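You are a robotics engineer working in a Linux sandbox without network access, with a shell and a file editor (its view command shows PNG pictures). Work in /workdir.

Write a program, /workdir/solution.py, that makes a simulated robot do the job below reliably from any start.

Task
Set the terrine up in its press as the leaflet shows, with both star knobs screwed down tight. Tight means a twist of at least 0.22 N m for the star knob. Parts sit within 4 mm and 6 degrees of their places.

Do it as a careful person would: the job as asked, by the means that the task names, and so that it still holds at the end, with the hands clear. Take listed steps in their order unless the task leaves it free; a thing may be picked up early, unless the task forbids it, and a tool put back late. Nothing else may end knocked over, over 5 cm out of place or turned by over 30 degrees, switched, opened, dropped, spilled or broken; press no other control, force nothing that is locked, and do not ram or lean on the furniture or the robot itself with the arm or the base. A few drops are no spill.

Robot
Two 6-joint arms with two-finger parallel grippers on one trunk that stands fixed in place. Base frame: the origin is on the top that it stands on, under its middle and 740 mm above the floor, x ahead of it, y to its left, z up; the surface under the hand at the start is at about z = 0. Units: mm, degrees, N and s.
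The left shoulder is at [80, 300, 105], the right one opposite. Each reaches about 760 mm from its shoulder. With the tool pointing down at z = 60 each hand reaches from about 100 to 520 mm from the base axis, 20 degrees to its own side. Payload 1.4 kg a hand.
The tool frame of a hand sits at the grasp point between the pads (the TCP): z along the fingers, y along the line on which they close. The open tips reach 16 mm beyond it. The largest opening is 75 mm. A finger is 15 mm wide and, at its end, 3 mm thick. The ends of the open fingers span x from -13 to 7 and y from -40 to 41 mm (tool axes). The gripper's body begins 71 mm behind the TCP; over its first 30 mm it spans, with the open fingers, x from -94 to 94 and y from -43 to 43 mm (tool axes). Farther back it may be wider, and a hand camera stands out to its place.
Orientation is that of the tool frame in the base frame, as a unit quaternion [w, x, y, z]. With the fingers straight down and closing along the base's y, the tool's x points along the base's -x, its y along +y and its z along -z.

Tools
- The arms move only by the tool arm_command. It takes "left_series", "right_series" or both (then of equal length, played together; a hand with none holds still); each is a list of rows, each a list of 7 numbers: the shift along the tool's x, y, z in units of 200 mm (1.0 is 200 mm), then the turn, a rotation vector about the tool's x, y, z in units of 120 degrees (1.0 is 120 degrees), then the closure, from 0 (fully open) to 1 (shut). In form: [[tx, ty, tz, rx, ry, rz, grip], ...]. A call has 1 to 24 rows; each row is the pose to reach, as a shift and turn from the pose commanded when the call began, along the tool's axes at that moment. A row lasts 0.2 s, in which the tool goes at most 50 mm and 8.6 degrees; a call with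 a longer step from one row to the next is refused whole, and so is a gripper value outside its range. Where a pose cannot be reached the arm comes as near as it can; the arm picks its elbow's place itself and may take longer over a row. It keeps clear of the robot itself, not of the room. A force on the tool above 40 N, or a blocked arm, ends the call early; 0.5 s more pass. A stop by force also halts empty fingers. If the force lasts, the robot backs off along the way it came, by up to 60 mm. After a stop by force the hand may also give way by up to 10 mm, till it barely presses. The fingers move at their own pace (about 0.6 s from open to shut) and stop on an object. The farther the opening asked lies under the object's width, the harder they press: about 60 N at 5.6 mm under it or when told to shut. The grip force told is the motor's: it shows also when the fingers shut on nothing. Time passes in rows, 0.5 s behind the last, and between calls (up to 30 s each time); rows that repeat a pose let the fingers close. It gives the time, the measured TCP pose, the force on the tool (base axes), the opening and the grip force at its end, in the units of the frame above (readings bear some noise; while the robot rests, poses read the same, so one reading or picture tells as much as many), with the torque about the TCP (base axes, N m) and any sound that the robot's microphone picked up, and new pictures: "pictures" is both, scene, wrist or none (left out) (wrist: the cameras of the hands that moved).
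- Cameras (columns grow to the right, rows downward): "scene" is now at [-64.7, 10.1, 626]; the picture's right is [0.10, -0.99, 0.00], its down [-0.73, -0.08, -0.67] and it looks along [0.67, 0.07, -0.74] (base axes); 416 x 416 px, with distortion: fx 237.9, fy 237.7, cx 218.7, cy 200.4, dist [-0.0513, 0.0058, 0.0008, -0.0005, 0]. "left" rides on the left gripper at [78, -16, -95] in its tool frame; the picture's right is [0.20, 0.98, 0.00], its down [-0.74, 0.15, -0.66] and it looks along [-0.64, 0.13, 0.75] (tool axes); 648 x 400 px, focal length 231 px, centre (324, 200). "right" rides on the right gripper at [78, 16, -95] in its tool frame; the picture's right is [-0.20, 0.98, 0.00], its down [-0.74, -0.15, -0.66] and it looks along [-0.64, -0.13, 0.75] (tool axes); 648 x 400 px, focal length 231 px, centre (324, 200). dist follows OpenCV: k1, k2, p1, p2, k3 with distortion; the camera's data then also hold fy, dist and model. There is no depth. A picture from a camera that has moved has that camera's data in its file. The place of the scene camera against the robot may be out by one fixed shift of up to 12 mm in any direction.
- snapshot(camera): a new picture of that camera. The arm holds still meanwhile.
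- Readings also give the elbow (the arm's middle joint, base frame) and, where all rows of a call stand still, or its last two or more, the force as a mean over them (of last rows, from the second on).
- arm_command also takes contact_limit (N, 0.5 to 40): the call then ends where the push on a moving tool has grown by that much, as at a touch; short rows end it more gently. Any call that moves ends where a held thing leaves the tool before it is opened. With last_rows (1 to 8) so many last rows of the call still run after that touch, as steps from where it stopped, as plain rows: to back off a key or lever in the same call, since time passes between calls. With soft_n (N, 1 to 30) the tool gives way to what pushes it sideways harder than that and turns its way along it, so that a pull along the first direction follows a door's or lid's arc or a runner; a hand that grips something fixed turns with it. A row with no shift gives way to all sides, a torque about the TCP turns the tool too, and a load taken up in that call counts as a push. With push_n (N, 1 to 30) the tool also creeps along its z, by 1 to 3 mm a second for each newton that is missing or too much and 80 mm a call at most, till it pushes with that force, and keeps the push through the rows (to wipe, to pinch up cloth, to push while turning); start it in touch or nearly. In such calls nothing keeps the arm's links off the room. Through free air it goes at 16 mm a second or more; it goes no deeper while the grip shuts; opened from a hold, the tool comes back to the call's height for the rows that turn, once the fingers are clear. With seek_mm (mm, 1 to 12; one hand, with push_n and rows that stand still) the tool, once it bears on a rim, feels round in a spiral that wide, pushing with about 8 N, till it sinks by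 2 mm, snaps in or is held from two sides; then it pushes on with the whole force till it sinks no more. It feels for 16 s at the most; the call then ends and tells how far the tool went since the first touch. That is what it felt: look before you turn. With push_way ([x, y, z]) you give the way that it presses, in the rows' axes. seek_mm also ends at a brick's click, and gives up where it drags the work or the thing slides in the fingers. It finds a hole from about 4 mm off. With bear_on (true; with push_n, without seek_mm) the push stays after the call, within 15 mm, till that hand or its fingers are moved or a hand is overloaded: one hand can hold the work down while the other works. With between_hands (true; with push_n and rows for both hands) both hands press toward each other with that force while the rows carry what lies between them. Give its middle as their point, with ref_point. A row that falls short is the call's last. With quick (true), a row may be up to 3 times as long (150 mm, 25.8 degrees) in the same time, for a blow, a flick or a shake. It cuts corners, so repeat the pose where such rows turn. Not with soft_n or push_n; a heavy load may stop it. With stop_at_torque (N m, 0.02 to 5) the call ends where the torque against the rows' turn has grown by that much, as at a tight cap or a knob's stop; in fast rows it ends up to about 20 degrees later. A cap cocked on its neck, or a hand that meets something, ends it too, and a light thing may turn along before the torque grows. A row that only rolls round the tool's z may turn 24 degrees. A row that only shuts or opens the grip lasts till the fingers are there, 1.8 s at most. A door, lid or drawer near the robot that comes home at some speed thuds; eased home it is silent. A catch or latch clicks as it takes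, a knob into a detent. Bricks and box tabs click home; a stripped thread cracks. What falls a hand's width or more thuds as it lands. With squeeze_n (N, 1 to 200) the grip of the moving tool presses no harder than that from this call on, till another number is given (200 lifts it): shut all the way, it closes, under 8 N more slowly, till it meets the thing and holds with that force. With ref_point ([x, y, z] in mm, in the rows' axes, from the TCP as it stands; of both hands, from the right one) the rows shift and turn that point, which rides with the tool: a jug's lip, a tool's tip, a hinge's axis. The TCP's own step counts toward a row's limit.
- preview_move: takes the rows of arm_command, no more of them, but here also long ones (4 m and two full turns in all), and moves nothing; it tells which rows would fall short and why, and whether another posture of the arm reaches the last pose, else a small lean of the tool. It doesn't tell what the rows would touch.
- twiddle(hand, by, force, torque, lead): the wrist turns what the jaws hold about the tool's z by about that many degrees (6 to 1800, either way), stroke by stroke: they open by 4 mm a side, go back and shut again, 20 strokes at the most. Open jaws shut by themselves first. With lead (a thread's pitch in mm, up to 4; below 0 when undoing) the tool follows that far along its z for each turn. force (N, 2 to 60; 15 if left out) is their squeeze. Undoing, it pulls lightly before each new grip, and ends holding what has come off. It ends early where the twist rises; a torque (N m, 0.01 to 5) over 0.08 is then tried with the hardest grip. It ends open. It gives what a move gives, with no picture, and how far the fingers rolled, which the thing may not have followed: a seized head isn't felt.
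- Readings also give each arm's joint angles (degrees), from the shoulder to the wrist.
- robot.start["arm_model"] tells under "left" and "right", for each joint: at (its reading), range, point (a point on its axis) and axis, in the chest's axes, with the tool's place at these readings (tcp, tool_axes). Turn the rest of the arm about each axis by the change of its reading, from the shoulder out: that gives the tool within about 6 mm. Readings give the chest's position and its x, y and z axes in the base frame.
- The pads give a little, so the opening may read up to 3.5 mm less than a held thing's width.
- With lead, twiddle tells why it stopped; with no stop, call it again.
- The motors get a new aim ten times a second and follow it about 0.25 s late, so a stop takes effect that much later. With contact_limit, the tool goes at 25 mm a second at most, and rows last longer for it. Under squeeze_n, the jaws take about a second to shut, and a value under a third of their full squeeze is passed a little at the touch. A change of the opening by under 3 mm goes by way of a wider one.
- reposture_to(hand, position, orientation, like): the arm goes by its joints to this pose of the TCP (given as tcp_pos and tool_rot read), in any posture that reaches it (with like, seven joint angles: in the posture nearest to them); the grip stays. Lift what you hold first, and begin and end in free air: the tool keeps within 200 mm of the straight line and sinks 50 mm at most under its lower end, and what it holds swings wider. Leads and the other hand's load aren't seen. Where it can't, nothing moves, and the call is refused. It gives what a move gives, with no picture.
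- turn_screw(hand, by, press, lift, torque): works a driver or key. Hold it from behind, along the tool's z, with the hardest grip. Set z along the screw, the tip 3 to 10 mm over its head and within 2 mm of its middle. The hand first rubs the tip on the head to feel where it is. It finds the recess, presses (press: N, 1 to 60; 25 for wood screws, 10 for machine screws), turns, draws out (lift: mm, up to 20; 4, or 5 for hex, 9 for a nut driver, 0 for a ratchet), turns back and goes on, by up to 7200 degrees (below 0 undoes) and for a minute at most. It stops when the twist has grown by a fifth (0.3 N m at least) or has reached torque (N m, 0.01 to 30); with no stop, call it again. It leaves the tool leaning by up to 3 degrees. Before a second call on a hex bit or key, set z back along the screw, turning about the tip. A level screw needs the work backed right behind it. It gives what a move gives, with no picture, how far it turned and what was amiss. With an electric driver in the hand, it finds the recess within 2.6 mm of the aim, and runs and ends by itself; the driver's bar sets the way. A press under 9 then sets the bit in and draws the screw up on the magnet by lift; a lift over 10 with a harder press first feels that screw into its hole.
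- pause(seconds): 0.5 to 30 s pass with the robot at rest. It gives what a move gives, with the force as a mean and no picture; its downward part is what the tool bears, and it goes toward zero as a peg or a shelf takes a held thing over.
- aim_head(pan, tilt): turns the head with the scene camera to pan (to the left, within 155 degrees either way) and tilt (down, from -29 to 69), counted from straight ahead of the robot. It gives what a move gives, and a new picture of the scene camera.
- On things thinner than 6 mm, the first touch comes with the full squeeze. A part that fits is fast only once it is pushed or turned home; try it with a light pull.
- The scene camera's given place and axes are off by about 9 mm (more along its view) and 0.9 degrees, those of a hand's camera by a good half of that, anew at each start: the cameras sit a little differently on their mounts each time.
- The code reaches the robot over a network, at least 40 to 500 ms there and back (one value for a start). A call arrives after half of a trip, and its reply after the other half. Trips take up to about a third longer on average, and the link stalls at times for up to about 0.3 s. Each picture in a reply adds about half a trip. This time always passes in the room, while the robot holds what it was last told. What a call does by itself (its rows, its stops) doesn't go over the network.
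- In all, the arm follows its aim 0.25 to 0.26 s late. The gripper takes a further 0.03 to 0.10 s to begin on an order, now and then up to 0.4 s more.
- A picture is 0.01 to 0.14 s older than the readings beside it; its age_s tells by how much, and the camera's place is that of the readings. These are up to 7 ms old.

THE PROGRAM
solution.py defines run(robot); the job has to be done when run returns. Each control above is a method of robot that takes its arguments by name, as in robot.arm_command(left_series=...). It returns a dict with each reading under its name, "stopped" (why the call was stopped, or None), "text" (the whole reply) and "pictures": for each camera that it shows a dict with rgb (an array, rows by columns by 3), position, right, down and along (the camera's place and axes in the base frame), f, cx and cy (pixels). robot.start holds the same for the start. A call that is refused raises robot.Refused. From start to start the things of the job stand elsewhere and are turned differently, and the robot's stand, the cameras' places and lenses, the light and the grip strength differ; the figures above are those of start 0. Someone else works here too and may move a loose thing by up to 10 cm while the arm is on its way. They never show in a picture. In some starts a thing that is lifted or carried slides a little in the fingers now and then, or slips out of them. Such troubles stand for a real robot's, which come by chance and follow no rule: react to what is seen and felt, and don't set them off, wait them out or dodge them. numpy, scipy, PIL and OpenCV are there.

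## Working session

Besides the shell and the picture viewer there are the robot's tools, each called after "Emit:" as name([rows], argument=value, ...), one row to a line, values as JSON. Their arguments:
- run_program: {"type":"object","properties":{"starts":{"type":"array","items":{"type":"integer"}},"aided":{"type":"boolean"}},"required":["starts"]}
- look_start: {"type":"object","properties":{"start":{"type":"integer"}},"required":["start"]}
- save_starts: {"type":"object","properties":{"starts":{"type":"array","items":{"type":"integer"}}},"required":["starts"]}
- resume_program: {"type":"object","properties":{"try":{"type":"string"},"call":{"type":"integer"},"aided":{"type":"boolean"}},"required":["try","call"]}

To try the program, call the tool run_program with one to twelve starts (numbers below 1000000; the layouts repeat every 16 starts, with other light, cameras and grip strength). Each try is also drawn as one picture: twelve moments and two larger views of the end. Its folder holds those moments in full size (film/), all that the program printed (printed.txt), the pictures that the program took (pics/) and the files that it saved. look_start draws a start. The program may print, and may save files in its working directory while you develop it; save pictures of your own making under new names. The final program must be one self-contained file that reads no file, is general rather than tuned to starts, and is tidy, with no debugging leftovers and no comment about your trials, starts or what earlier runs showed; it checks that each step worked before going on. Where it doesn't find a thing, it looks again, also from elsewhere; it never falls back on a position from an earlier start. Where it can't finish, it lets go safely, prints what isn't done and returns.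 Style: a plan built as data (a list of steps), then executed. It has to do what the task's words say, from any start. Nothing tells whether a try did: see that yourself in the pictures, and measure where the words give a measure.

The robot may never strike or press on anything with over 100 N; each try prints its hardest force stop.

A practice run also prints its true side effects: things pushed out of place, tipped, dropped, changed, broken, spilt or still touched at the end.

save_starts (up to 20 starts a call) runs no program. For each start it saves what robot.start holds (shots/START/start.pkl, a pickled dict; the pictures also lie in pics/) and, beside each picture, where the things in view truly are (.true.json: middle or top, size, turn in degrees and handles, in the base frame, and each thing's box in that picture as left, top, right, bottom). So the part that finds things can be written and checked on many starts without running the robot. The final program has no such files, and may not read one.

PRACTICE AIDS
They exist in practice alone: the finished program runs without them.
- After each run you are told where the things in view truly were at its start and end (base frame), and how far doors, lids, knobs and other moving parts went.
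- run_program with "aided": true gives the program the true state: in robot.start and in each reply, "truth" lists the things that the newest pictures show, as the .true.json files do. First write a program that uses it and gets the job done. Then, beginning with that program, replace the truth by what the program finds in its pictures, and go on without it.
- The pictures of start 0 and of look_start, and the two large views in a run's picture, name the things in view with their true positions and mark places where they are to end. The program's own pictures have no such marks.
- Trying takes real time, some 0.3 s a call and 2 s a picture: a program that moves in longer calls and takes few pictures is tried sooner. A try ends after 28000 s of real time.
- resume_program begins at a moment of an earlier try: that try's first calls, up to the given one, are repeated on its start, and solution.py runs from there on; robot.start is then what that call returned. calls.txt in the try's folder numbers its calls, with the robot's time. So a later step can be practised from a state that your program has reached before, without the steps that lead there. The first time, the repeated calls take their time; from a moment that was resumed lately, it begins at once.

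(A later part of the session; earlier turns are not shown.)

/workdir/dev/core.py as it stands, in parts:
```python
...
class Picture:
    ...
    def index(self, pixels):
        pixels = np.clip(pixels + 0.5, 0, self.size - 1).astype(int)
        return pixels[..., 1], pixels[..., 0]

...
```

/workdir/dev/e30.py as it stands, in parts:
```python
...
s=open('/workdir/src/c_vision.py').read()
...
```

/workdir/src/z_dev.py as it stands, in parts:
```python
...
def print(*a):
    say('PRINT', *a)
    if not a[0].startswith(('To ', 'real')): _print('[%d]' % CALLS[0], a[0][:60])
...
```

Emit:
run_program(starts=[111,108,120,121,122,123,124,125,126,127,128,129], aided=false)

```text
start 111: the program ran to its end; ended at 1108 s after 400 calls; force stops 0; side effects: none; picture: runs/028_start111/film.png
truly, at the start (base frame, mm): terrine press middle [390.0, -157.0, 67.0], turned -89.0 degrees; drip tray middle [406.0, 124.0, 10.0], turned -86.0 degrees; terrine mould middle [556.0, 178.0, 30.0], turned -75.0 degrees; pressing plate middle [518.0, -260.0, 18.0], turned 76.0 degrees; bridge bar middle [184.0, 27.0, 6.0], turned -60.0 degrees; pusher block middle [405.0, -408.0, 20.0], turned -39.0 degrees; pusher block middle [256.0, -246.0, 20.0], turned -133.0 degrees; star knob middle [227.0, -149.0, 12.0], turned 33.0 degrees; pump spout middle [405.0, 552.0, 36.0], turned -90.0 degrees; terrine press leaflet middle [683.0, -168.0, 133.0], turned -89.0 degrees; tart shell middle [357.0, -587.0, 12.0], turned 124.0 degrees; tart shell middle [277.0, -587.0, 12.0], turned 90.0 degrees; salmon cone middle [463.0, -618.0, 49.0], turned 90.0 degrees; drying block middle [405.0, 630.0, 10.0], turned -90.0 degrees; avocado cone middle [527.0, -618.0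, 49.0], turned 90.0 degrees; pastry tray middle [317.0, -627.0, 6.0], turned -90.0 degrees
truly, at the end (base frame, mm): terrine press middle [390.0, -157.0, 67.0], turned -89.0 degrees; drip tray middle [389.0, -157.0, 21.0], turned -89.0 degrees; terrine mould middle [390.0, -155.0, 45.0], turned 91.0 degrees; pressing plate middle [389.0, -156.0, 78.0], turned 91.0 degrees; bridge bar middle [390.0, -158.0, 116.0], turned -89.0 degrees; pusher block middle [387.0, -108.0, 90.0], turned 38.0 degrees; pusher block middle [389.0, -205.0, 90.0], turned -101.0 degrees; star knob middle [388.0, -39.0, 134.0], turned 12.0 degrees; star knob middle [391.0, -275.0, 134.0], turned 116.0 degrees
The terrine is in its press and both knobs are tight.

start 108: the program ran to its end; ended at 1324 s after 492 calls; force stops 0; side effects: none; picture: runs/028_start108/film.png
truly, at the start (base frame, mm): terrine press middle [404.0, 83.0, 67.0], turned -92.0 degrees; drip tray middle [228.0, 351.0, 10.0], turned 132.0 degrees; terrine mould middle [531.0, 273.0, 30.0], turned 93.0 degrees; pressing plate middle [492.0, -226.0, 18.0], turned 95.0 degrees; bridge bar middle [294.0, 86.0, 6.0], turned -87.0 degrees; pusher block middle [427.0, -137.0, 20.0], turned 171.0 degrees; pusher block middle [231.0, -92.0, 20.0], turned -70.0 degrees; star knob middle [157.0, 109.0, 12.0], turned 148.0 degrees; star knob middle [201.0, -200.0, 12.0], turned -172.0 degrees; tart shell middle [357.0, -387.0, 12.0], turned 124.0 degrees; salmon cone middle [463.0, -418.0, 49.0], turned 90.0 degrees; tart shell middle [277.0, -387.0, 12.0], turned 90.0 degrees; pastry tray middle [317.0, -427.0, 6.0], turned -90.0 degrees; salmon cone middle [463.0, -482.0, 49.0],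 turned 90.0 degrees; tart shell middle [357.0, -467.0, 12.0], turned 141.0 degrees; cone stand middle [495.0, -450.0, 15.0], turned -90.0 degrees
truly, at the end (base frame, mm): terrine press middle [405.0, 83.0, 67.0], turned -92.0 degrees; drip tray middle [404.0, 82.0, 21.0], turned 87.0 degrees; terrine mould middle [405.0, 82.0, 45.0], turned -92.0 degrees; pressing plate middle [404.0, 82.0, 78.0], turned 88.0 degrees; bridge bar middle [405.0, 82.0, 116.0], turned -92.0 degrees; pusher block middle [402.0, 34.0, 90.0], turned -176.0 degrees; pusher block middle [405.0, 131.0, 90.0], turned -28.0 degrees; star knob middle [400.0, -35.0, 134.0], turned 118.0 degrees; star knob middle [409.0, 201.0, 134.0], turned -69.0 degrees
To fasten the knob: the knob does not go in.
The terrine is in its press and both knobs are tight.

start 120: the program ran to its end; ended at 1340 s after 430 calls; force stops 0; side effects: none; picture: runs/028_start120/film.png
truly, at the start (base frame, mm): terrine press middle [403.0, 102.0, 67.0], turned 163.0 degrees; drip tray middle [264.0, 340.0, 10.0], turned 165.0 degrees; terrine mould middle [579.0, 355.0, 30.0], turned 167.0 degrees; pressing plate middle [465.0, -287.0, 18.0], turned -95.0 degrees; bridge bar middle [203.0, -53.0, 6.0], turned -95.0 degrees; pusher block middle [380.0, -125.0, 20.0], turned 6.0 degrees; pusher block middle [382.0, -226.0, 20.0], turned 88.0 degrees; star knob middle [173.0, -238.0, 12.0], turned 75.0 degrees; star knob middle [597.0, -257.0, 12.0], turned 16.0 degrees; tart shell middle [357.0, -387.0, 12.0], turned 124.0 degrees; salmon cone middle [463.0, -418.0, 49.0], turned 90.0 degrees; tart shell middle [277.0, -387.0, 12.0], turned 90.0 degrees; pastry tray middle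 [317.0, -427.0, 6.0], turned -90.0 degrees; salmon cone middle [463.0, -482.0, 49.0], turned 90.0 degrees; tart shell middle [357.0, -467.0, 12.0], turned 141.0 degrees; cone stand middle [495.0, -450.0, 15.0], turned -90.0 degrees
truly, at the end (base frame, mm): terrine press middle [403.0, 102.0, 67.0], turned 163.0 degrees; drip tray middle [404.0, 101.0, 21.0], turned 163.0 degrees; terrine mould middle [403.0, 102.0, 45.0], turned 163.0 degrees; pressing plate middle [402.0, 102.0, 78.0], turned -17.0 degrees; bridge bar middle [402.0, 102.0, 116.0], turned -17.0 degrees; pusher block middle [355.0, 116.0, 90.0], turned 32.0 degrees; pusher block middle [446.0, 87.0, 90.0], turned 55.0 degrees; star knob middle [290.0, 137.0, 134.0], turned -178.0 degrees; star knob middle [516.0, 67.0, 134.0], turned 119.0 degrees
To place the block: the block is not where it was thought to be.
The terrine is in its press and both knobs are tight.

start 121: the program ran to its end; ended at 1224 s after 402 calls; force stops 0; side effects: none; picture: runs/028_start121/film.png
truly, at the start (base frame, mm): terrine press middle [313.0, 117.0, 67.0], turned -88.0 degrees; drip tray middle [232.0, 411.0, 10.0], turned -1.0 degrees; terrine mould middle [421.0, 465.0, 30.0], turned 97.0 degrees; pressing plate middle [398.0, -177.0, 18.0], turned -91.0 degrees; bridge bar middle [127.0, 98.0, 6.0], turned -67.0 degrees; pusher block middle [336.0, -85.0, 20.0], turned 135.0 degrees; pusher block middle [153.0, -232.0, 20.0], turned 118.0 degrees; star knob middle [74.0, -89.0, 12.0], turned 32.0 degrees; star knob middle [258.0, -140.0, 12.0], turned 58.0 degrees; avocado cone middle [427.0, -368.0, 49.0], turned 90.0 degrees; salmon cone middle [363.0, -368.0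, 49.0], turned 90.0 degrees; cone stand middle [395.0, -400.0, 15.0], turned -90.0 degrees; avocado cone middle [427.0, -432.0, 49.0], turned 90.0 degrees; salmon cone middle [363.0, -432.0, 49.0], turned 90.0 degrees; tart shell middle [257.0, -337.0, 12.0], turned 124.0 degrees; tart shell middle [257.0, -417.0, 12.0], turned 141.0 degrees
truly, at the end (base frame, mm): terrine press middle [313.0, 117.0, 67.0], turned -88.0 degrees; drip tray middle [313.0, 116.0, 21.0], turned -88.0 degrees; terrine mould middle [314.0, 116.0, 45.0], turned -88.0 degrees; pressing plate middle [313.0, 115.0, 78.0], turned -88.0 degrees; bridge bar middle [313.0, 116.0, 116.0], turned -88.0 degrees; pusher block middle [311.0, 164.0, 90.0], turned 151.0 degrees; pusher block middle [314.0, 67.0, 90.0], turned -76.0 degrees; star knob middle [317.0, -1.0, 134.0], turned 162.0 degrees; star knob middle [309.0, 235.0, 134.0], turned 123.0 degrees; tart shell middle [177.0, -417.0, 12.0], turned 107.0 degrees; tart shell middle [177.0, -337.0, 12.0], turned 90.0 degrees
The terrine is in its press and both knobs are tight.

start 122: the program ran to its end; ended at 1152 s after 412 calls; force stops 0; side effects: none; picture: runs/028_start122/film.png
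truly, at the start (base frame, mm): terrine press middle [295.0, -148.0, 67.0], turned -162.0 degrees; drip tray middle [384.0, 273.0, 10.0], turned -101.0 degrees; terrine mould middle [504.0, 262.0, 30.0], turned -99.0 degrees; pressing plate middle [510.0, -348.0, 18.0], turned -84.0 degrees; bridge bar middle [258.0, 196.0, 6.0], turned -91.0 degrees; pusher block middle [499.0, -124.0, 20.0], turned 0.0 degrees; pusher block middle [350.0, -300.0, 20.0], turned 78.0 degrees; star knob middle [296.0, -328.0, 12.0], turned 100.0 degrees; star knob middle [433.0, 60.0, 12.0], turned 167.0 degrees; tart shell middle [357.0, -487.0, 12.0], turned 124.0 degrees; salmon cone middle [463.0, -518.0, 49.0], turned 90.0 degrees; tart shell middle [277.0, -487.0, 12.0], turned 90.0 degrees; avocado cone middle [527.0, -518.0, 49.0], turned 90.0 degrees; pastry tray middle [317.0, -527.0, 6.0], turned -90.0 degrees; cone stand middle [495.0, -550.0, 15.0], turned -90.0 degrees; tart shell middle [357.0, -567.0, 12.0], turned 141.0 degrees
truly, at the end (base frame, mm): terrine press middle [295.0, -148.0, 67.0], turned -162.0 degrees; drip tray middle [295.0, -148.0, 21.0], turned 18.0 degrees; terrine mould middle [296.0, -149.0, 45.0], turned -162.0 degrees; pressing plate middle [295.0, -149.0, 78.0], turned 19.0 degrees; bridge bar middle [295.0, -149.0, 116.0], turned -162.0 degrees; pusher block middle [340.0, -134.0, 90.0], turned 4.0 degrees; pusher block middle [250.0, -165.0, 90.0], turned 156.0 degrees; star knob middle [183.0, -185.0, 134.0], turned 112.0 degrees; star knob middle [407.0, -112.0, 134.0], turned 176.0 degrees
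The terrine is in its press and both knobs are tight.

start 123: the program ran to its end; ended at 1336 s after 497 calls; force stops 0; side effects: none; picture: runs/028_start123/film.png
truly, at the start (base frame, mm): terrine press middle [322.0, -58.0, 67.0], turned -90.0 degrees; drip tray middle [326.0, 310.0, 10.0], turned -73.0 degrees; terrine mould middle [557.0, 285.0, 30.0], turned -93.0 degrees; pressing plate middle [442.0, -367.0, 18.0], turned -78.0 degrees; bridge bar middle [162.0, 43.0, 6.0], turned 92.0 degrees; pusher block middle [339.0, -258.0, 20.0], turned -24.0 degrees; pusher block middle [459.0, -76.0, 20.0], turned 101.0 degrees; star knob middle [465.0, -134.0, 12.0], turned 119.0 degrees; star knob middle [357.0, -359.0, 12.0], turned -98.0 degrees; salmon cone middle [413.0, -518.0, 49.0], turned 90.0 degrees; tart shell middle [307.0, -487.0, 12.0], turned 124.0 degrees; avocado cone middle [477.0, -518.0, 49.0], turned 90.0 degrees; tart shell middle [227.0, -487.0, 12.0], turned 90.0 degrees; cone stand middle [445.0, -550.0, 15.0], turned -90.0 degrees; pastry tray middle [267.0, -527.0, 6.0], turned -90.0 degrees; salmon cone middle [413.0, -582.0, 49.0], turned 90.0 degrees
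truly, at the end (base frame, mm): terrine press middle [321.0, -58.0, 67.0], turned -90.0 degrees; drip tray middle [322.0, -59.0, 21.0], turned -90.0 degrees; terrine mould middle [321.0, -60.0, 45.0], turned -90.0 degrees; pressing plate middle [320.0, -60.0, 78.0], turned 90.0 degrees; bridge bar middle [321.0, -57.0, 116.0], turned 90.0 degrees; pusher block middle [320.0, -13.0, 90.0], turned 22.0 degrees; pusher block middle [319.0, -108.0, 90.0], turned 71.0 degrees; star knob middle [322.0, -176.0, 134.0], turned 96.0 degrees; star knob middle [321.0, 60.0, 134.0], turned -65.0 degrees; tart shell middle [227.0, -487.0, 12.0], turned 90.0 degrees; tart shell middle [227.0, -567.0, 12.0], turned 107.0 degrees
To fasten the knob: the knob does not go in.
The terrine is in its press and both knobs are tight.

start 124: the program ran to its end; ended at 1109 s after 406 calls; force stops 0; side effects: none; picture: runs/028_start124/film.png
truly, at the start (base frame, mm): terrine press middle [404.0, 83.0, 67.0], turned -92.0 degrees; drip tray middle [228.0, 351.0, 10.0], turned 132.0 degrees; terrine mould middle [531.0, 273.0, 30.0], turned 93.0 degrees; pressing plate middle [492.0, -226.0, 18.0], turned 95.0 degrees; bridge bar middle [294.0, 86.0, 6.0], turned -87.0 degrees; pusher block middle [427.0, -137.0, 20.0], turned 171.0 degrees; pusher block middle [231.0, -92.0, 20.0], turned -70.0 degrees; star knob middle [157.0, 109.0, 12.0], turned 148.0 degrees; star knob middle [201.0, -200.0, 12.0], turned -172.0 degrees; tart shell middle [357.0, -387.0, 12.0], turned 124.0 degrees; salmon cone middle [463.0, -418.0, 49.0], turned 90.0 degrees; tart shell middle [277.0, -387.0, 12.0], turned 90.0 degrees; pastry tray middle [317.0, -427.0, 6.0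], turned -90.0 degrees; salmon cone middle [463.0, -482.0, 49.0], turned 90.0 degrees; tart shell middle [357.0, -467.0, 12.0], turned 141.0 degrees; cone stand middle [495.0, -450.0, 15.0], turned -90.0 degrees
truly, at the end (base frame, mm): terrine press middle [404.0, 83.0, 67.0], turned -92.0 degrees; drip tray middle [404.0, 82.0, 21.0], turned 88.0 degrees; terrine mould middle [405.0, 82.0, 45.0], turned -92.0 degrees; pressing plate middle [404.0, 82.0, 78.0], turned 88.0 degrees; bridge bar middle [405.0, 83.0, 116.0], turned 87.0 degrees; pusher block middle [402.0, 35.0, 90.0], turned -176.0 degrees; pusher block middle [405.0, 131.0, 90.0], turned -43.0 degrees; star knob middle [400.0, -35.0, 134.0], turned 48.0 degrees; star knob middle [409.0, 201.0, 134.0], turned -169.0 degrees
The terrine is in its press and both knobs are tight.

start 125: the program ran to its end; ended at 1225 s after 375 calls; force stops 0; side effects: none; picture: runs/028_start125/film.png
truly, at the start (base frame, mm): terrine press middle [383.0, -185.0, 67.0], turned -99.0 degrees; drip tray middle [210.0, 97.0, 10.0], turned 139.0 degrees; terrine mould middle [563.0, 175.0, 30.0], turned -87.0 degrees; pressing plate middle [468.0, -436.0, 18.0], turned 173.0 degrees; bridge bar middle [254.0, -149.0, 6.0], turned -88.0 degrees; pusher block middle [502.0, -331.0, 20.0], turned -109.0 degrees; pusher block middle [491.0, -165.0, 20.0], turned 14.0 degrees; star knob middle [157.0, -109.0, 12.0], turned -172.0 degrees; star knob middle [278.0, -438.0, 12.0], turned 72.0 degrees; pump spout middle [405.0, 552.0, 36.0], turned -90.0 degrees; terrine press leaflet middle [680.0, -147.0, 133.0], turned -91.0 degrees; tart shell middle [357.0, -587.0, 12.0], turned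 124.0 degrees; tart shell middle [277.0, -587.0, 12.0], turned 90.0 degrees; salmon cone middle [463.0, -618.0, 49.0], turned 90.0 degrees; drying block middle [405.0, 630.0, 10.0], turned -90.0 degrees; avocado cone middle [527.0, -618.0, 49.0], turned 90.0 degrees
truly, at the end (base frame, mm): terrine press middle [383.0, -185.0, 67.0], turned -99.0 degrees; drip tray middle [383.0, -184.0, 21.0], turned 81.0 degrees; terrine mould middle [384.0, -183.0, 45.0], turned -99.0 degrees; pressing plate middle [383.0, -184.0, 78.0], turned -98.0 degrees; bridge bar middle [317.0, -163.0, 14.0], turned -98.0 degrees; pusher block middle [375.0, -233.0, 90.0], turned -102.0 degrees; pusher block middle [389.0, -138.0, 90.0], turned 80.0 degrees; star knob middle [157.0, -109.0, 12.0], turned -172.0 degrees; star knob middle [278.0, -438.0, 12.0], turned 72.0 degrees
To place the bar: the right arm stopped: stopped in row 9 (right hand): the held thing left the tool; the commanded pose is now the measured one.
To place the bar: the bar cannot be brought to its place from where it seems to be.
To place the bar: the bar cannot be brought to its place from where it seems to be.
To place the bar: the bar cannot be brought to its place from where it seems to be.
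To place the bar: the bar cannot be brought to its place from where it seems to be.
To place the bar: the bar cannot be brought to its place from where it seems to be.
To place the bar: the bar cannot be brought to its place from where it seems to be.
To place the bar: the bar cannot be brought to its place from where it seems to be.
To place the bar: the bar is not where it was thought to be.
To place the bar: the bar cannot be brought to its place from where it seems to be.
Not done: place the bar, fasten the knob, fasten the knob.

start 126: the program ran to its end; ended at 1416 s after 522 calls; force stops 0; side effects: none; picture: runs/028_start126/film.png
truly, at the start (base frame, mm): terrine press middle [313.0, 103.0, 67.0], turned -3.0 degrees; drip tray middle [235.0, 288.0, 10.0], turned 43.0 degrees; terrine mould middle [491.0, 343.0, 30.0], turned 61.0 degrees; pressing plate middle [375.0, -86.0, 18.0], turned -6.0 degrees; bridge bar middle [167.0, -191.0, 6.0], turned -92.0 degrees; pusher block middle [394.0, -177.0, 20.0], turned -48.0 degrees; pusher block middle [225.0, -134.0, 20.0], turned 114.0 degrees; star knob middle [237.0, -235.0, 12.0], turned 145.0 degrees; star knob middle [437.0, -301.0, 12.0], turned 97.0 degrees; salmon cone middle [413.0, -468.0, 49.0], turned 90.0 degrees; avocado cone middle [477.0, -468.0, 49.0], turned 90.0 degrees; tart shell middle [307.0, -437.0, 12.0], turned 124.0 degrees; cone stand middle [445.0, -500.0, 15.0], turned -90.0 degrees; salmon cone middle [413.0, -532.0, 49.0], turned 90.0 degrees; pastry tray middle [267.0, -477.0, 6.0], turned -90.0 degrees; avocado cone middle [477.0, -532.0, 49.0], turned 90.0 degrees
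truly, at the end (base frame, mm): terrine press middle [313.0, 102.0, 67.0], turned -3.0 degrees; drip tray middle [314.0, 102.0, 21.0], turned -3.0 degrees; terrine mould middle [314.0, 102.0, 45.0], turned -4.0 degrees; pressing plate middle [313.0, 103.0, 78.0], turned -4.0 degrees; bridge bar middle [313.0, 103.0, 116.0], turned -3.0 degrees; pusher block middle [264.0, 106.0, 90.0], turned 141.0 degrees; star knob middle [195.0, 109.0, 134.0], turned -175.0 degrees; star knob middle [431.0, 96.0, 134.0], turned 122.0 degrees; tart shell middle [227.0, -517.0, 12.0], turned 107.0 degrees; tart shell middle [227.0, -437.0, 12.0], turned 90.0 degrees
To fasten the knob: the knob does not go in.
The terrine is in its press and both knobs are tight.

start 127: the program ran to its end; ended at 1159 s after 408 calls; force stops 0; side effects: none; picture: runs/028_start127/film.png
truly, at the start (base frame, mm): terrine press middle [390.0, -157.0, 67.0], turned -89.0 degrees; drip tray middle [406.0, 124.0, 10.0], turned -86.0 degrees; terrine mould middle [556.0, 178.0, 30.0], turned -75.0 degrees; pressing plate middle [518.0, -260.0, 18.0], turned 76.0 degrees; bridge bar middle [184.0, 27.0, 6.0], turned -60.0 degrees; pusher block middle [405.0, -408.0, 20.0], turned -39.0 degrees; pusher block middle [256.0, -246.0, 20.0], turned -133.0 degrees; star knob middle [227.0, -149.0, 12.0], turned 33.0 degrees; pump spout middle [405.0, 552.0, 36.0], turned -90.0 degrees; terrine press leaflet middle [683.0, -168.0, 133.0], turned -89.0 degrees; tart shell middle [357.0, -587.0, 12.0], turned 124.0 degrees; tart shell middle [277.0, -587.0, 12.0], turned 90.0 degrees; salmon cone middle [463.0, -618.0, 49.0], turned 90.0 degrees; drying block middle [405.0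, 630.0, 10.0], turned -90.0 degrees; avocado cone middle [527.0, -618.0, 49.0], turned 90.0 degrees; pastry tray middle [317.0, -627.0, 6.0], turned -90.0 degrees
truly, at the end (base frame, mm): terrine press middle [390.0, -157.0, 67.0], turned -90.0 degrees; drip tray middle [389.0, -157.0, 21.0], turned -89.0 degrees; terrine mould middle [390.0, -156.0, 45.0], turned 91.0 degrees; pressing plate middle [389.0, -157.0, 78.0], turned 91.0 degrees; bridge bar middle [390.0, -157.0, 116.0], turned -90.0 degrees; pusher block middle [388.0, -110.0, 90.0], turned 21.0 degrees; pusher block middle [389.0, -205.0, 90.0], turned -87.0 degrees; star knob middle [389.0, -39.0, 134.0], turned -35.0 degrees; star knob middle [391.0, -275.0, 134.0], turned 121.0 degrees
To place the mould: the mould is not where it was thought to be.
The terrine is in its press and both knobs are tight.

start 128: the program ran to its end; ended at 1219 s after 402 calls; force stops 0; side effects: none; picture: runs/028_start128/film.png
truly, at the start (base frame, mm): terrine press middle [380.0, 17.0, 67.0], turned -2.0 degrees; drip tray middle [287.0, 258.0, 10.0], turned 164.0 degrees; terrine mould middle [557.0, 241.0, 30.0], turned -169.0 degrees; pressing plate middle [565.0, -399.0, 18.0], turned 59.0 degrees; bridge bar middle [553.0, -83.0, 6.0], turned -92.0 degrees; pusher block middle [465.0, -233.0, 20.0], turned -140.0 degrees; pusher block middle [399.0, -230.0, 20.0], turned 143.0 degrees; star knob middle [405.0, -93.0, 12.0], turned -155.0 degrees; star knob middle [290.0, -199.0, 12.0], turned -136.0 degrees; tart shell middle [357.0, -487.0, 12.0], turned 124.0 degrees; salmon cone middle [463.0, -518.0, 49.0], turned 90.0 degrees; tart shell middle [277.0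, -487.0, 12.0], turned 90.0 degrees; avocado cone middle [527.0, -518.0, 49.0], turned 90.0 degrees; pastry tray middle [317.0, -527.0, 6.0], turned -90.0 degrees; cone stand middle [495.0, -550.0, 15.0], turned -90.0 degrees; tart shell middle [357.0, -567.0, 12.0], turned 141.0 degrees
truly, at the end (base frame, mm): terrine press middle [380.0, 18.0, 67.0], turned -2.0 degrees; drip tray middle [380.0, 17.0, 21.0], turned 178.0 degrees; terrine mould middle [379.0, 17.0, 45.0], turned 177.0 degrees; pressing plate middle [379.0, 18.0, 78.0], turned 177.0 degrees; bridge bar middle [380.0, 17.0, 116.0], turned 178.0 degrees; star knob middle [262.0, 22.0, 134.0], turned -122.0 degrees; star knob middle [498.0, 13.0, 134.0], turned -66.0 degrees
To place the block: the block is not where it was thought to be.
The terrine is in its press and both knobs are tight.

start 129: the program ran to its end; ended at 1389 s after 479 calls; force stops 0; side effects: none; picture: runs/028_start129/film.png
truly, at the start (base frame, mm): terrine press middle [459.0, -220.0, 67.0], turned -70.0 degrees; drip tray middle [173.0, -28.0, 10.0], turned -48.0 degrees; terrine mould middle [559.0, 82.0, 30.0], turned 171.0 degrees; pressing plate middle [571.0, -526.0, 18.0], turned -172.0 degrees; bridge bar middle [315.0, -229.0, 6.0], turned -86.0 degrees; pusher block middle [205.0, -267.0, 20.0], turned -112.0 degrees; pusher block middle [390.0, -556.0, 20.0], turned 131.0 degrees; star knob middle [368.0, -435.0, 12.0], turned 162.0 degrees; star knob middle [285.0, -566.0, 12.0], turned -60.0 degrees; tart shell middle [277.0, -687.0, 12.0], turned 90.0 degrees; pump spout middle [405.0, 452.0, 36.0], turned -90.0 degrees; pastry tray middle [317.0, -727.0, 6.0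], turned -90.0 degrees; tart shell middle [277.0, -767.0, 12.0], turned 107.0 degrees; tart shell middle [357.0, -687.0, 12.0], turned 124.0 degrees; drying block middle [405.0, 530.0, 10.0], turned -90.0 degrees; salmon cone middle [463.0, -718.0, 49.0], turned 90.0 degrees
truly, at the end (base frame, mm): terrine press middle [459.0, -220.0, 67.0], turned -70.0 degrees; drip tray middle [459.0, -219.0, 21.0], turned -70.0 degrees; terrine mould middle [460.0, -218.0, 45.0], turned 110.0 degrees; pressing plate middle [459.0, -220.0, 78.0], turned 110.0 degrees; bridge bar middle [459.0, -221.0, 116.0], turned 110.0 degrees; pusher block middle [475.0, -265.0, 90.0], turned 13.0 degrees; pusher block middle [442.0, -176.0, 90.0], turned -119.0 degrees; star knob middle [500.0, -330.0, 134.0], turned 138.0 degrees; star knob middle [418.0, -109.0, 134.0], turned 66.0 degrees
The terrine is in its press and both knobs are tight.
```

```bash
cd /workdir; for s in 108 123 126; do echo; echo == $s; python3 - <<EOF
import glob
L=[l.split() for l in open('runs/028_start$s/calls.txt')]
P=sorted(glob.glob('runs/028_start$s/pics/*.png'));names=[p.split('/')[-1][:-4] for p in P if not p.split('/')[-1].startswith('000')]
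k=0;out=[];prev=0
for l in L:
    n,t,c=int(l[0]),float(l[1]),l[3]
    if c in('snapshot','aim_head'): s='[%s]'%names[k].replace('_left','L').replace('_right','R').replace('_scene','S');k+=1
    else: s='%.1f'%(t-prev) if c=='arm_command' else c[:5]
    prev=t;out.append(s)
txt=' '.join(out[185:])
import re
txt=re.sub(r'( [234]\.\d){25,}',' ...TIGHTEN...',txt)
print(txt[:2600])
EOF
done
```

```text
== 108
2.5 [220L] 5.6 5.4 4.9 5.0 [226R] 2.3 [228R] 2.0 1.4 1.4 1.5 1.6 2.2 [236R] 4.4 [238R] 3.0 [240R] 3.4 5.4 1.3 4.2 2.0 1.3 1.4 2.4 [250R] 5.6 [252R] 1.9 [254R] 2.0 1.4 4.7 3.8 4.9 3.6 4.7 3.8 4.6 3.9 4.6 3.9 5.0 3.8 4.7 3.8 5.1 ...TIGHTEN... 1.4 1.4 1.4 1.5 1.2 1.4 2.5 2.6 5.5 1.0 4.8 5.5 [338L] 2.3 [340L] 2.2 1.4 1.4 1.4 2.3 [346L] 6.2 1.2 [349L] 3.0 [351L] 3.2 1.4 1.6 5.5 1.2 4.3 1.8 1.6 1.4 4.9 [363L] 3.0 1.5 2.0 5.4 1.3 4.2 2.1 1.6 1.4 5.1 1.4 [375L] 3.1 1.9 5.4 1.3 4.2 2.2 1.5 1.4 4.9 [386L] 3.0 1.6 5.5 1.2 4.2 2.1 1.8 1.4 5.1 [396L] 3.2 1.4 1.5 1.4 1.8 5.5 1.2 4.2 2.1 1.8 1.4 2.5 [410L] 1.5 5.8 [413L] 2.3 1.6 1.2 1.5 2.4 [419L] 4.0 4.9 [423S] [424S] [425S] 7.9 repos 2.2 [429L] 4.2 [431L] 5.8 0.8 [434L] 12.2 [436L] 2.4 [438L] 2.4 1.4 1.5 1.4 2.2 [444L] 6.4 1.0 [448L] 3.2 [450L] 2.8 1.4 1.4 1.5 1.4 1.7 5.4 1.3 4.2 2.0 1.3 1.4 2.4 [464L] 6.2 [466L] 1.8 [468L] 2.1 1.5 4.6 3.9 4.6 3.9 4.6 3.8 4.7 3.6 4.6 3.9 4.6 3.9 4.6 3.8 4.7 3.8 4.7 3.8 5.2 ...TIGHTEN... 1.5 1.4 1.4 1.4 1.5 1.4 1.4 1.5 1.4 1.2 1.7 2.4 2.4 5.2

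== 123
6.3 1.6 [222R] 2.9 [224R] 2.9 1.4 1.3 1.4 1.4 1.7 5.4 1.2 4.2 2.2 1.5 1.4 4.8 [239R] 2.9 1.3 1.4 1.4 1.3 1.6 5.4 1.2 4.2 2.1 1.8 1.3 4.8 [254R] 2.9 1.3 1.8 5.4 1.1 4.2 2.2 1.6 1.4 4.9 1.4 [268R] 2.8 1.6 5.4 1.1 4.3 2.2 1.6 1.4 4.8 [278R] 2.7 1.4 1.3 1.4 1.8 5.4 1.1 4.2 2.2 1.7 1.4 1.0 2.4 [293R] 4.8 [296R] 2.1 1.6 1.1 1.4 2.6 [302R] 4.2 5.4 1.6 [306S] [307S] [308S] 10.9 repos 2.7 [312L] 3.6 [314L] 5.0 [316L] 10.8 4.8 4.8 repos 2.4 [323R] 3.9 [325R] 3.6 [327R] 10.4 5.4 1.0 4.8 3.4 [334L] 2.3 [336L] 2.1 1.3 1.4 2.4 [341L] 4.5 [343L] 2.9 [345L] 3.5 5.3 1.2 4.2 2.0 1.1 1.4 2.4 [355L] 4.9 [357L] 1.6 [359L] 2.0 1.4 ...TIGHTEN... 1.4 1.4 1.3 1.4 1.2 1.3 2.4 2.3 5.4 0.9 4.8 2.4 [440R] 3.5 [443R] 5.7 1.0 [446R] 14.0 1.0 [449R] 2.3 [451R] 2.1 1.4 1.4 2.4 [456R] 4.1 [458R] 3.4 [460R] 3.4 1.4 1.5 5.4 1.2 4.2 2.0 1.1 1.4 2.4 [472R] 5.3 [474R] 1.9 [476R] 2.1 1.3 ...TIGHTEN... 5.1 3.8 4.6 3.8 4.6 3.7 4.6 3.6 4.6 3.9 4.5 3.9 4.6 3.6 4.6 3.8 4.5 3.8 4.4 3.8 4.4 3.7 4.6 3.8 5.0 2.8 1.3 1.4 1.4 1.3 1.4 1.2 1.3 2.4 2.1 5.4

== 126
6.2 2.4 [221R] 3.0 1.5 [224R] 3.1 1.6 5.5 1.2 4.3 2.2 1.7 1.4 5.1 [235R] 3.1 1.4 1.5 1.4 1.5 1.4 5.4 1.3 4.2 2.1 1.6 1.4 5.1 [250R] 3.1 1.4 1.5 1.4 1.7 5.4 1.2 4.3 2.2 1.7 1.4 5.1 [264R] 3.1 1.4 1.5 2.0 5.5 1.2 4.3 2.2 1.8 1.5 4.8 [277R] 2.9 1.5 1.4 1.5 1.4 1.8 5.5 1.2 4.3 2.2 1.8 1.7 1.2 2.4 [293R] 4.8 [296R] 2.2 1.8 1.2 1.5 2.4 [302R] 3.1 5.5 1.4 [306S] [307S] [308S] 11.2 repos 3.1 [312R] 4.7 [314R] 2.5 [316R] 9.9 [319R] 5.8 1.0 [322R] 4.1 [324R] 13.2 [326R] 2.4 [328R] 2.1 1.5 1.4 1.4 2.3 [335R] 5.3 [337R] 3.0 [339R] 3.0 1.4 1.7 5.4 1.3 4.2 2.3 1.6 1.4 5.1 [351R] 2.9 1.5 1.4 1.5 1.4 1.7 5.4 1.2 4.3 2.2 1.9 1.4 5.1 [365R] 3.1 1.4 1.9 5.4 1.2 4.3 2.0 1.3 1.4 2.6 [377R] 5.7 [379R] 1.7 [381R] 2.1 1.4 ...TIGHTEN... 5.2 2.8 1.4 1.5 1.4 1.4 1.5 1.2 1.5 2.4 2.4 [459R]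 5.8 [461R] 4.4 [463R] 12.0 5.5 0.8 4.9 repos 4.7 [471L] 2.4 [473L] 2.1 1.4 1.9 2.4 [478L] 5.7 [480L] 3.1 [482L] 3.0 1.5 1.6 5.5 1.2 4.3 2.0 1.9 1.2 1.4 2.7 [494L] 5.7 [496L] 1.7 [498L] 2.2 1.4 4.9 3.8 4.7 3.8 5.2 3.9 5.0 ...TIGHTEN... 5.0 3.9 4.6 3.9 4.8 3.9 4.8 3.9 4.6 3.8 4.5 3.8 5.1 3.8 5.0 3.9 4.6 3.9 4.8 3.8 4.7 3.8 4.7 3.8 4.7 3.8 5.2 2.9 1.4 1.5 1.4 1.4 1.3 1.2 2.5 2.6 5.4 0.9
```

View /workdir/runs/028_start125/film.png

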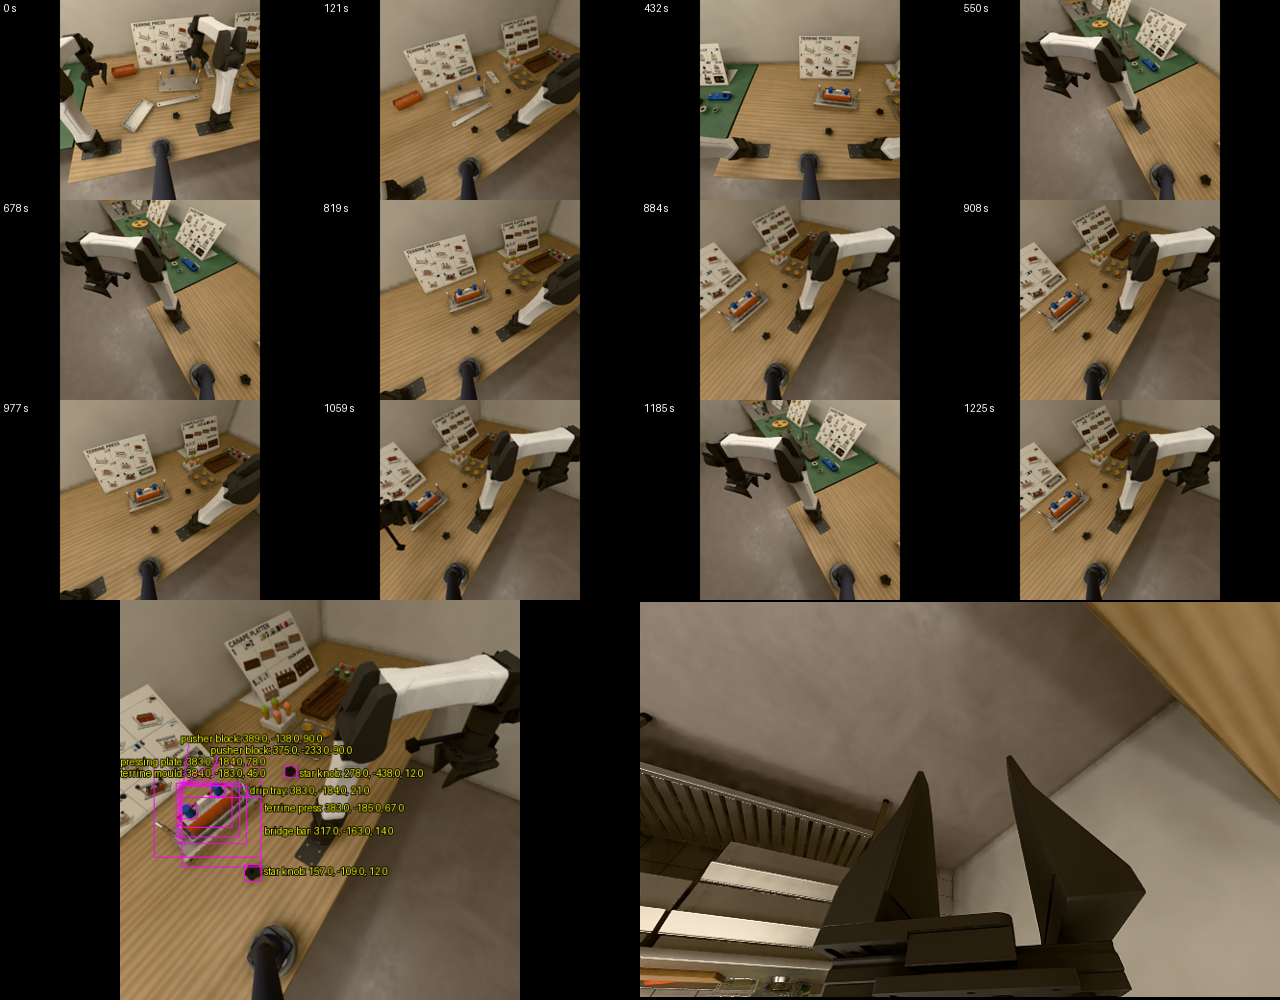

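```bash
cd /workdir; ls runs/028_start125/pics | grep png | sed 's/.png//; s/_scene/S/; s/_left/L/; s/_right/R/' | tr '\n' ' '; cat > dev/mt.py <<'EOF'
import cv2,numpy as np,glob,sys
# mt.py OUT COLS x0,y0,x1,y1 SCALE RUN:n,n,...
cols=int(sys.argv[2]);x0,y0,x1,y1=map(int,sys.argv[3].split(','));k=float(sys.argv[4]);ims=[]
for a in sys.argv[5:]:
    run,ns=a.split(':')
    for n in ns.split(','):
        im=cv2.imread(glob.glob('/workdir/runs/%s/pics/%03d_*.png'%(run,int(n)))[0])[y0:y1,x0:x1]
        im=cv2.resize((255*(im/255.)**0.75).astype(np.uint8),None,fx=k,fy=k,interpolation=cv2.INTER_CUBIC)
        cv2.putText(im,run[-3:]+':'+n,(3,im.shape[0]-6),0,0.5,(0,255,255),1);ims.append(im)
while len(ims)%cols: ims.append(np.zeros_like(ims[0]))
cv2.imwrite('/workdir/v/%s.png'%sys.argv[1],np.vstack([np.hstack(ims[i:i+cols]) for i in range(0,len(ims),cols)]))
EOF
./py dev/mt.py a 6 250,70,420,240 1.3 028_start108:351,363,375,386,396,450 028_start123:224,239,254,268,278,460 028_start126:224,235,250,264,277,365
```

```text
000L 000R 000S 007S 008S 009S 013R 014R 017R 020R 023R 026R 028R 034R 038R 040R 050R 057L 058L 061L 065L 068L 072L 074L 081L 084L 091L 098R 101R 106R 109R 111R 121R 124R 127R 132R 136R 138R 147R 149R 151R 157R 159R 161R 171R 173R 175R 183R 185R 188R 201R 204R 206R 213R 220S 221S 222S 225S 226S 227S 228S 229S 230S 234R 235R 237R 240R 243R 249S 250S 251S 252S 253S 254S 258L 259L 261L 263L 266L 268L 271L 273L 279S 280S 281S 282S 283S 284S 287S 288S 289S 290S 291S 292S 296L 297L 299L 301L 304L 306L 309L 311L 318S 319S 320S 321S 322S 323S 327L 329L 336S 337S 338S 339S 340S 341S 345L 347L 349L 351L 353L 359S 360S 361S 362S 363S 364S 368L 369L 371L 373L 375L 378L 380L 387R 388R 390R 393R 395R 398R 404S 405S 406S 407S 408S 409S 413L 
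```

View /workdir/v/a.png

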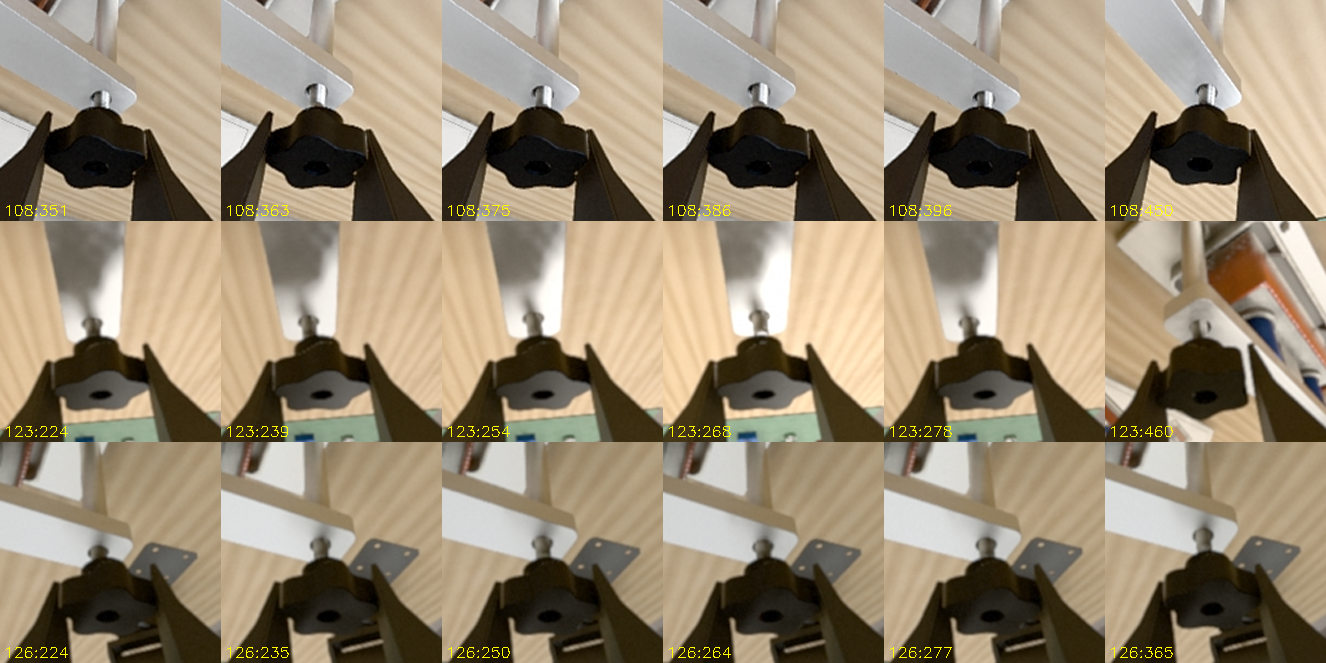

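```bash
cd /workdir; cat > dev/att.py <<'EOF'
import glob,sys,numpy as np
for b in sys.argv[1:]:
    out=[]
    for f in sorted(glob.glob(f'/workdir/runs/{b}_start*/calls.txt')):
        L=[l.split() for l in open(f)];t=np.array([float(l[1]) for l in L]);d=np.diff(t,prepend=0);c=[l[3] for l in L]
        s=''
        for i in range(len(d)-9):
            if 5.1<d[i]<5.9 and 0.9<d[i+1]<1.6 and 3.9<d[i+2]<4.6 and 1.6<d[i+3]<2.7 and all(x=='arm_command' for x in c[i:i+6]):
                j=c.index('snapshot',i);ok=2.2<d[j-1]<2.9 and j-i<=9 and max(d[i+4:j-1])<2.2
                s+=('B' if j-i==7 else 'b') if ok else '.'
        out.append(f.split('start')[1].split('/')[0]+':'+s)
    print(b,' '.join(out))
EOF
./py dev/att.py 025 026 027 028
```

```text
025 192:BB 193:BB 194:.BB 195:.B 196:B 197:BB 198:BB 199:.BB 201:BB 203:BB 205:BB 207:B
026 100:BB 101:BB 102:BB 103:..B 104:B 105:BB 106:BB 107:BB 96:B 97:B. 98:B.B 99:BB
027 108:BB 109:BB 110:BB 111: 112:B 113:..BB 114:BB 115:BB 116:BB 117:B 118:BB 119:BB
028 108:B....BB 111:BB 120: 121:BB 122:BB 123:....bBB 124:BB 125: 126:....b..Bb 127:bB 128:B 129:....Bb
```

```bash
cd /workdir; ./py dev/mt.py a 3 0,0,648,400 0.67 028_start125:201,204,206,213,234,237,240,243,327,329,345,347; ./py -c "
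import cv2,numpy as np,glob
ims=[cv2.resize(cv2.imread(glob.glob('runs/028_start125/pics/%03d_*.png'%i)[0])[y:y+130,x:x+130],None,fx=3.3,fy=3.3,interpolation=cv2.INTER_CUBIC) for i,x,y in ((220,215,130),(222,90,130),(228,215,50))]
cv2.imwrite('v/b.png',np.hstack(ims))"
```

```text
(no output)
```

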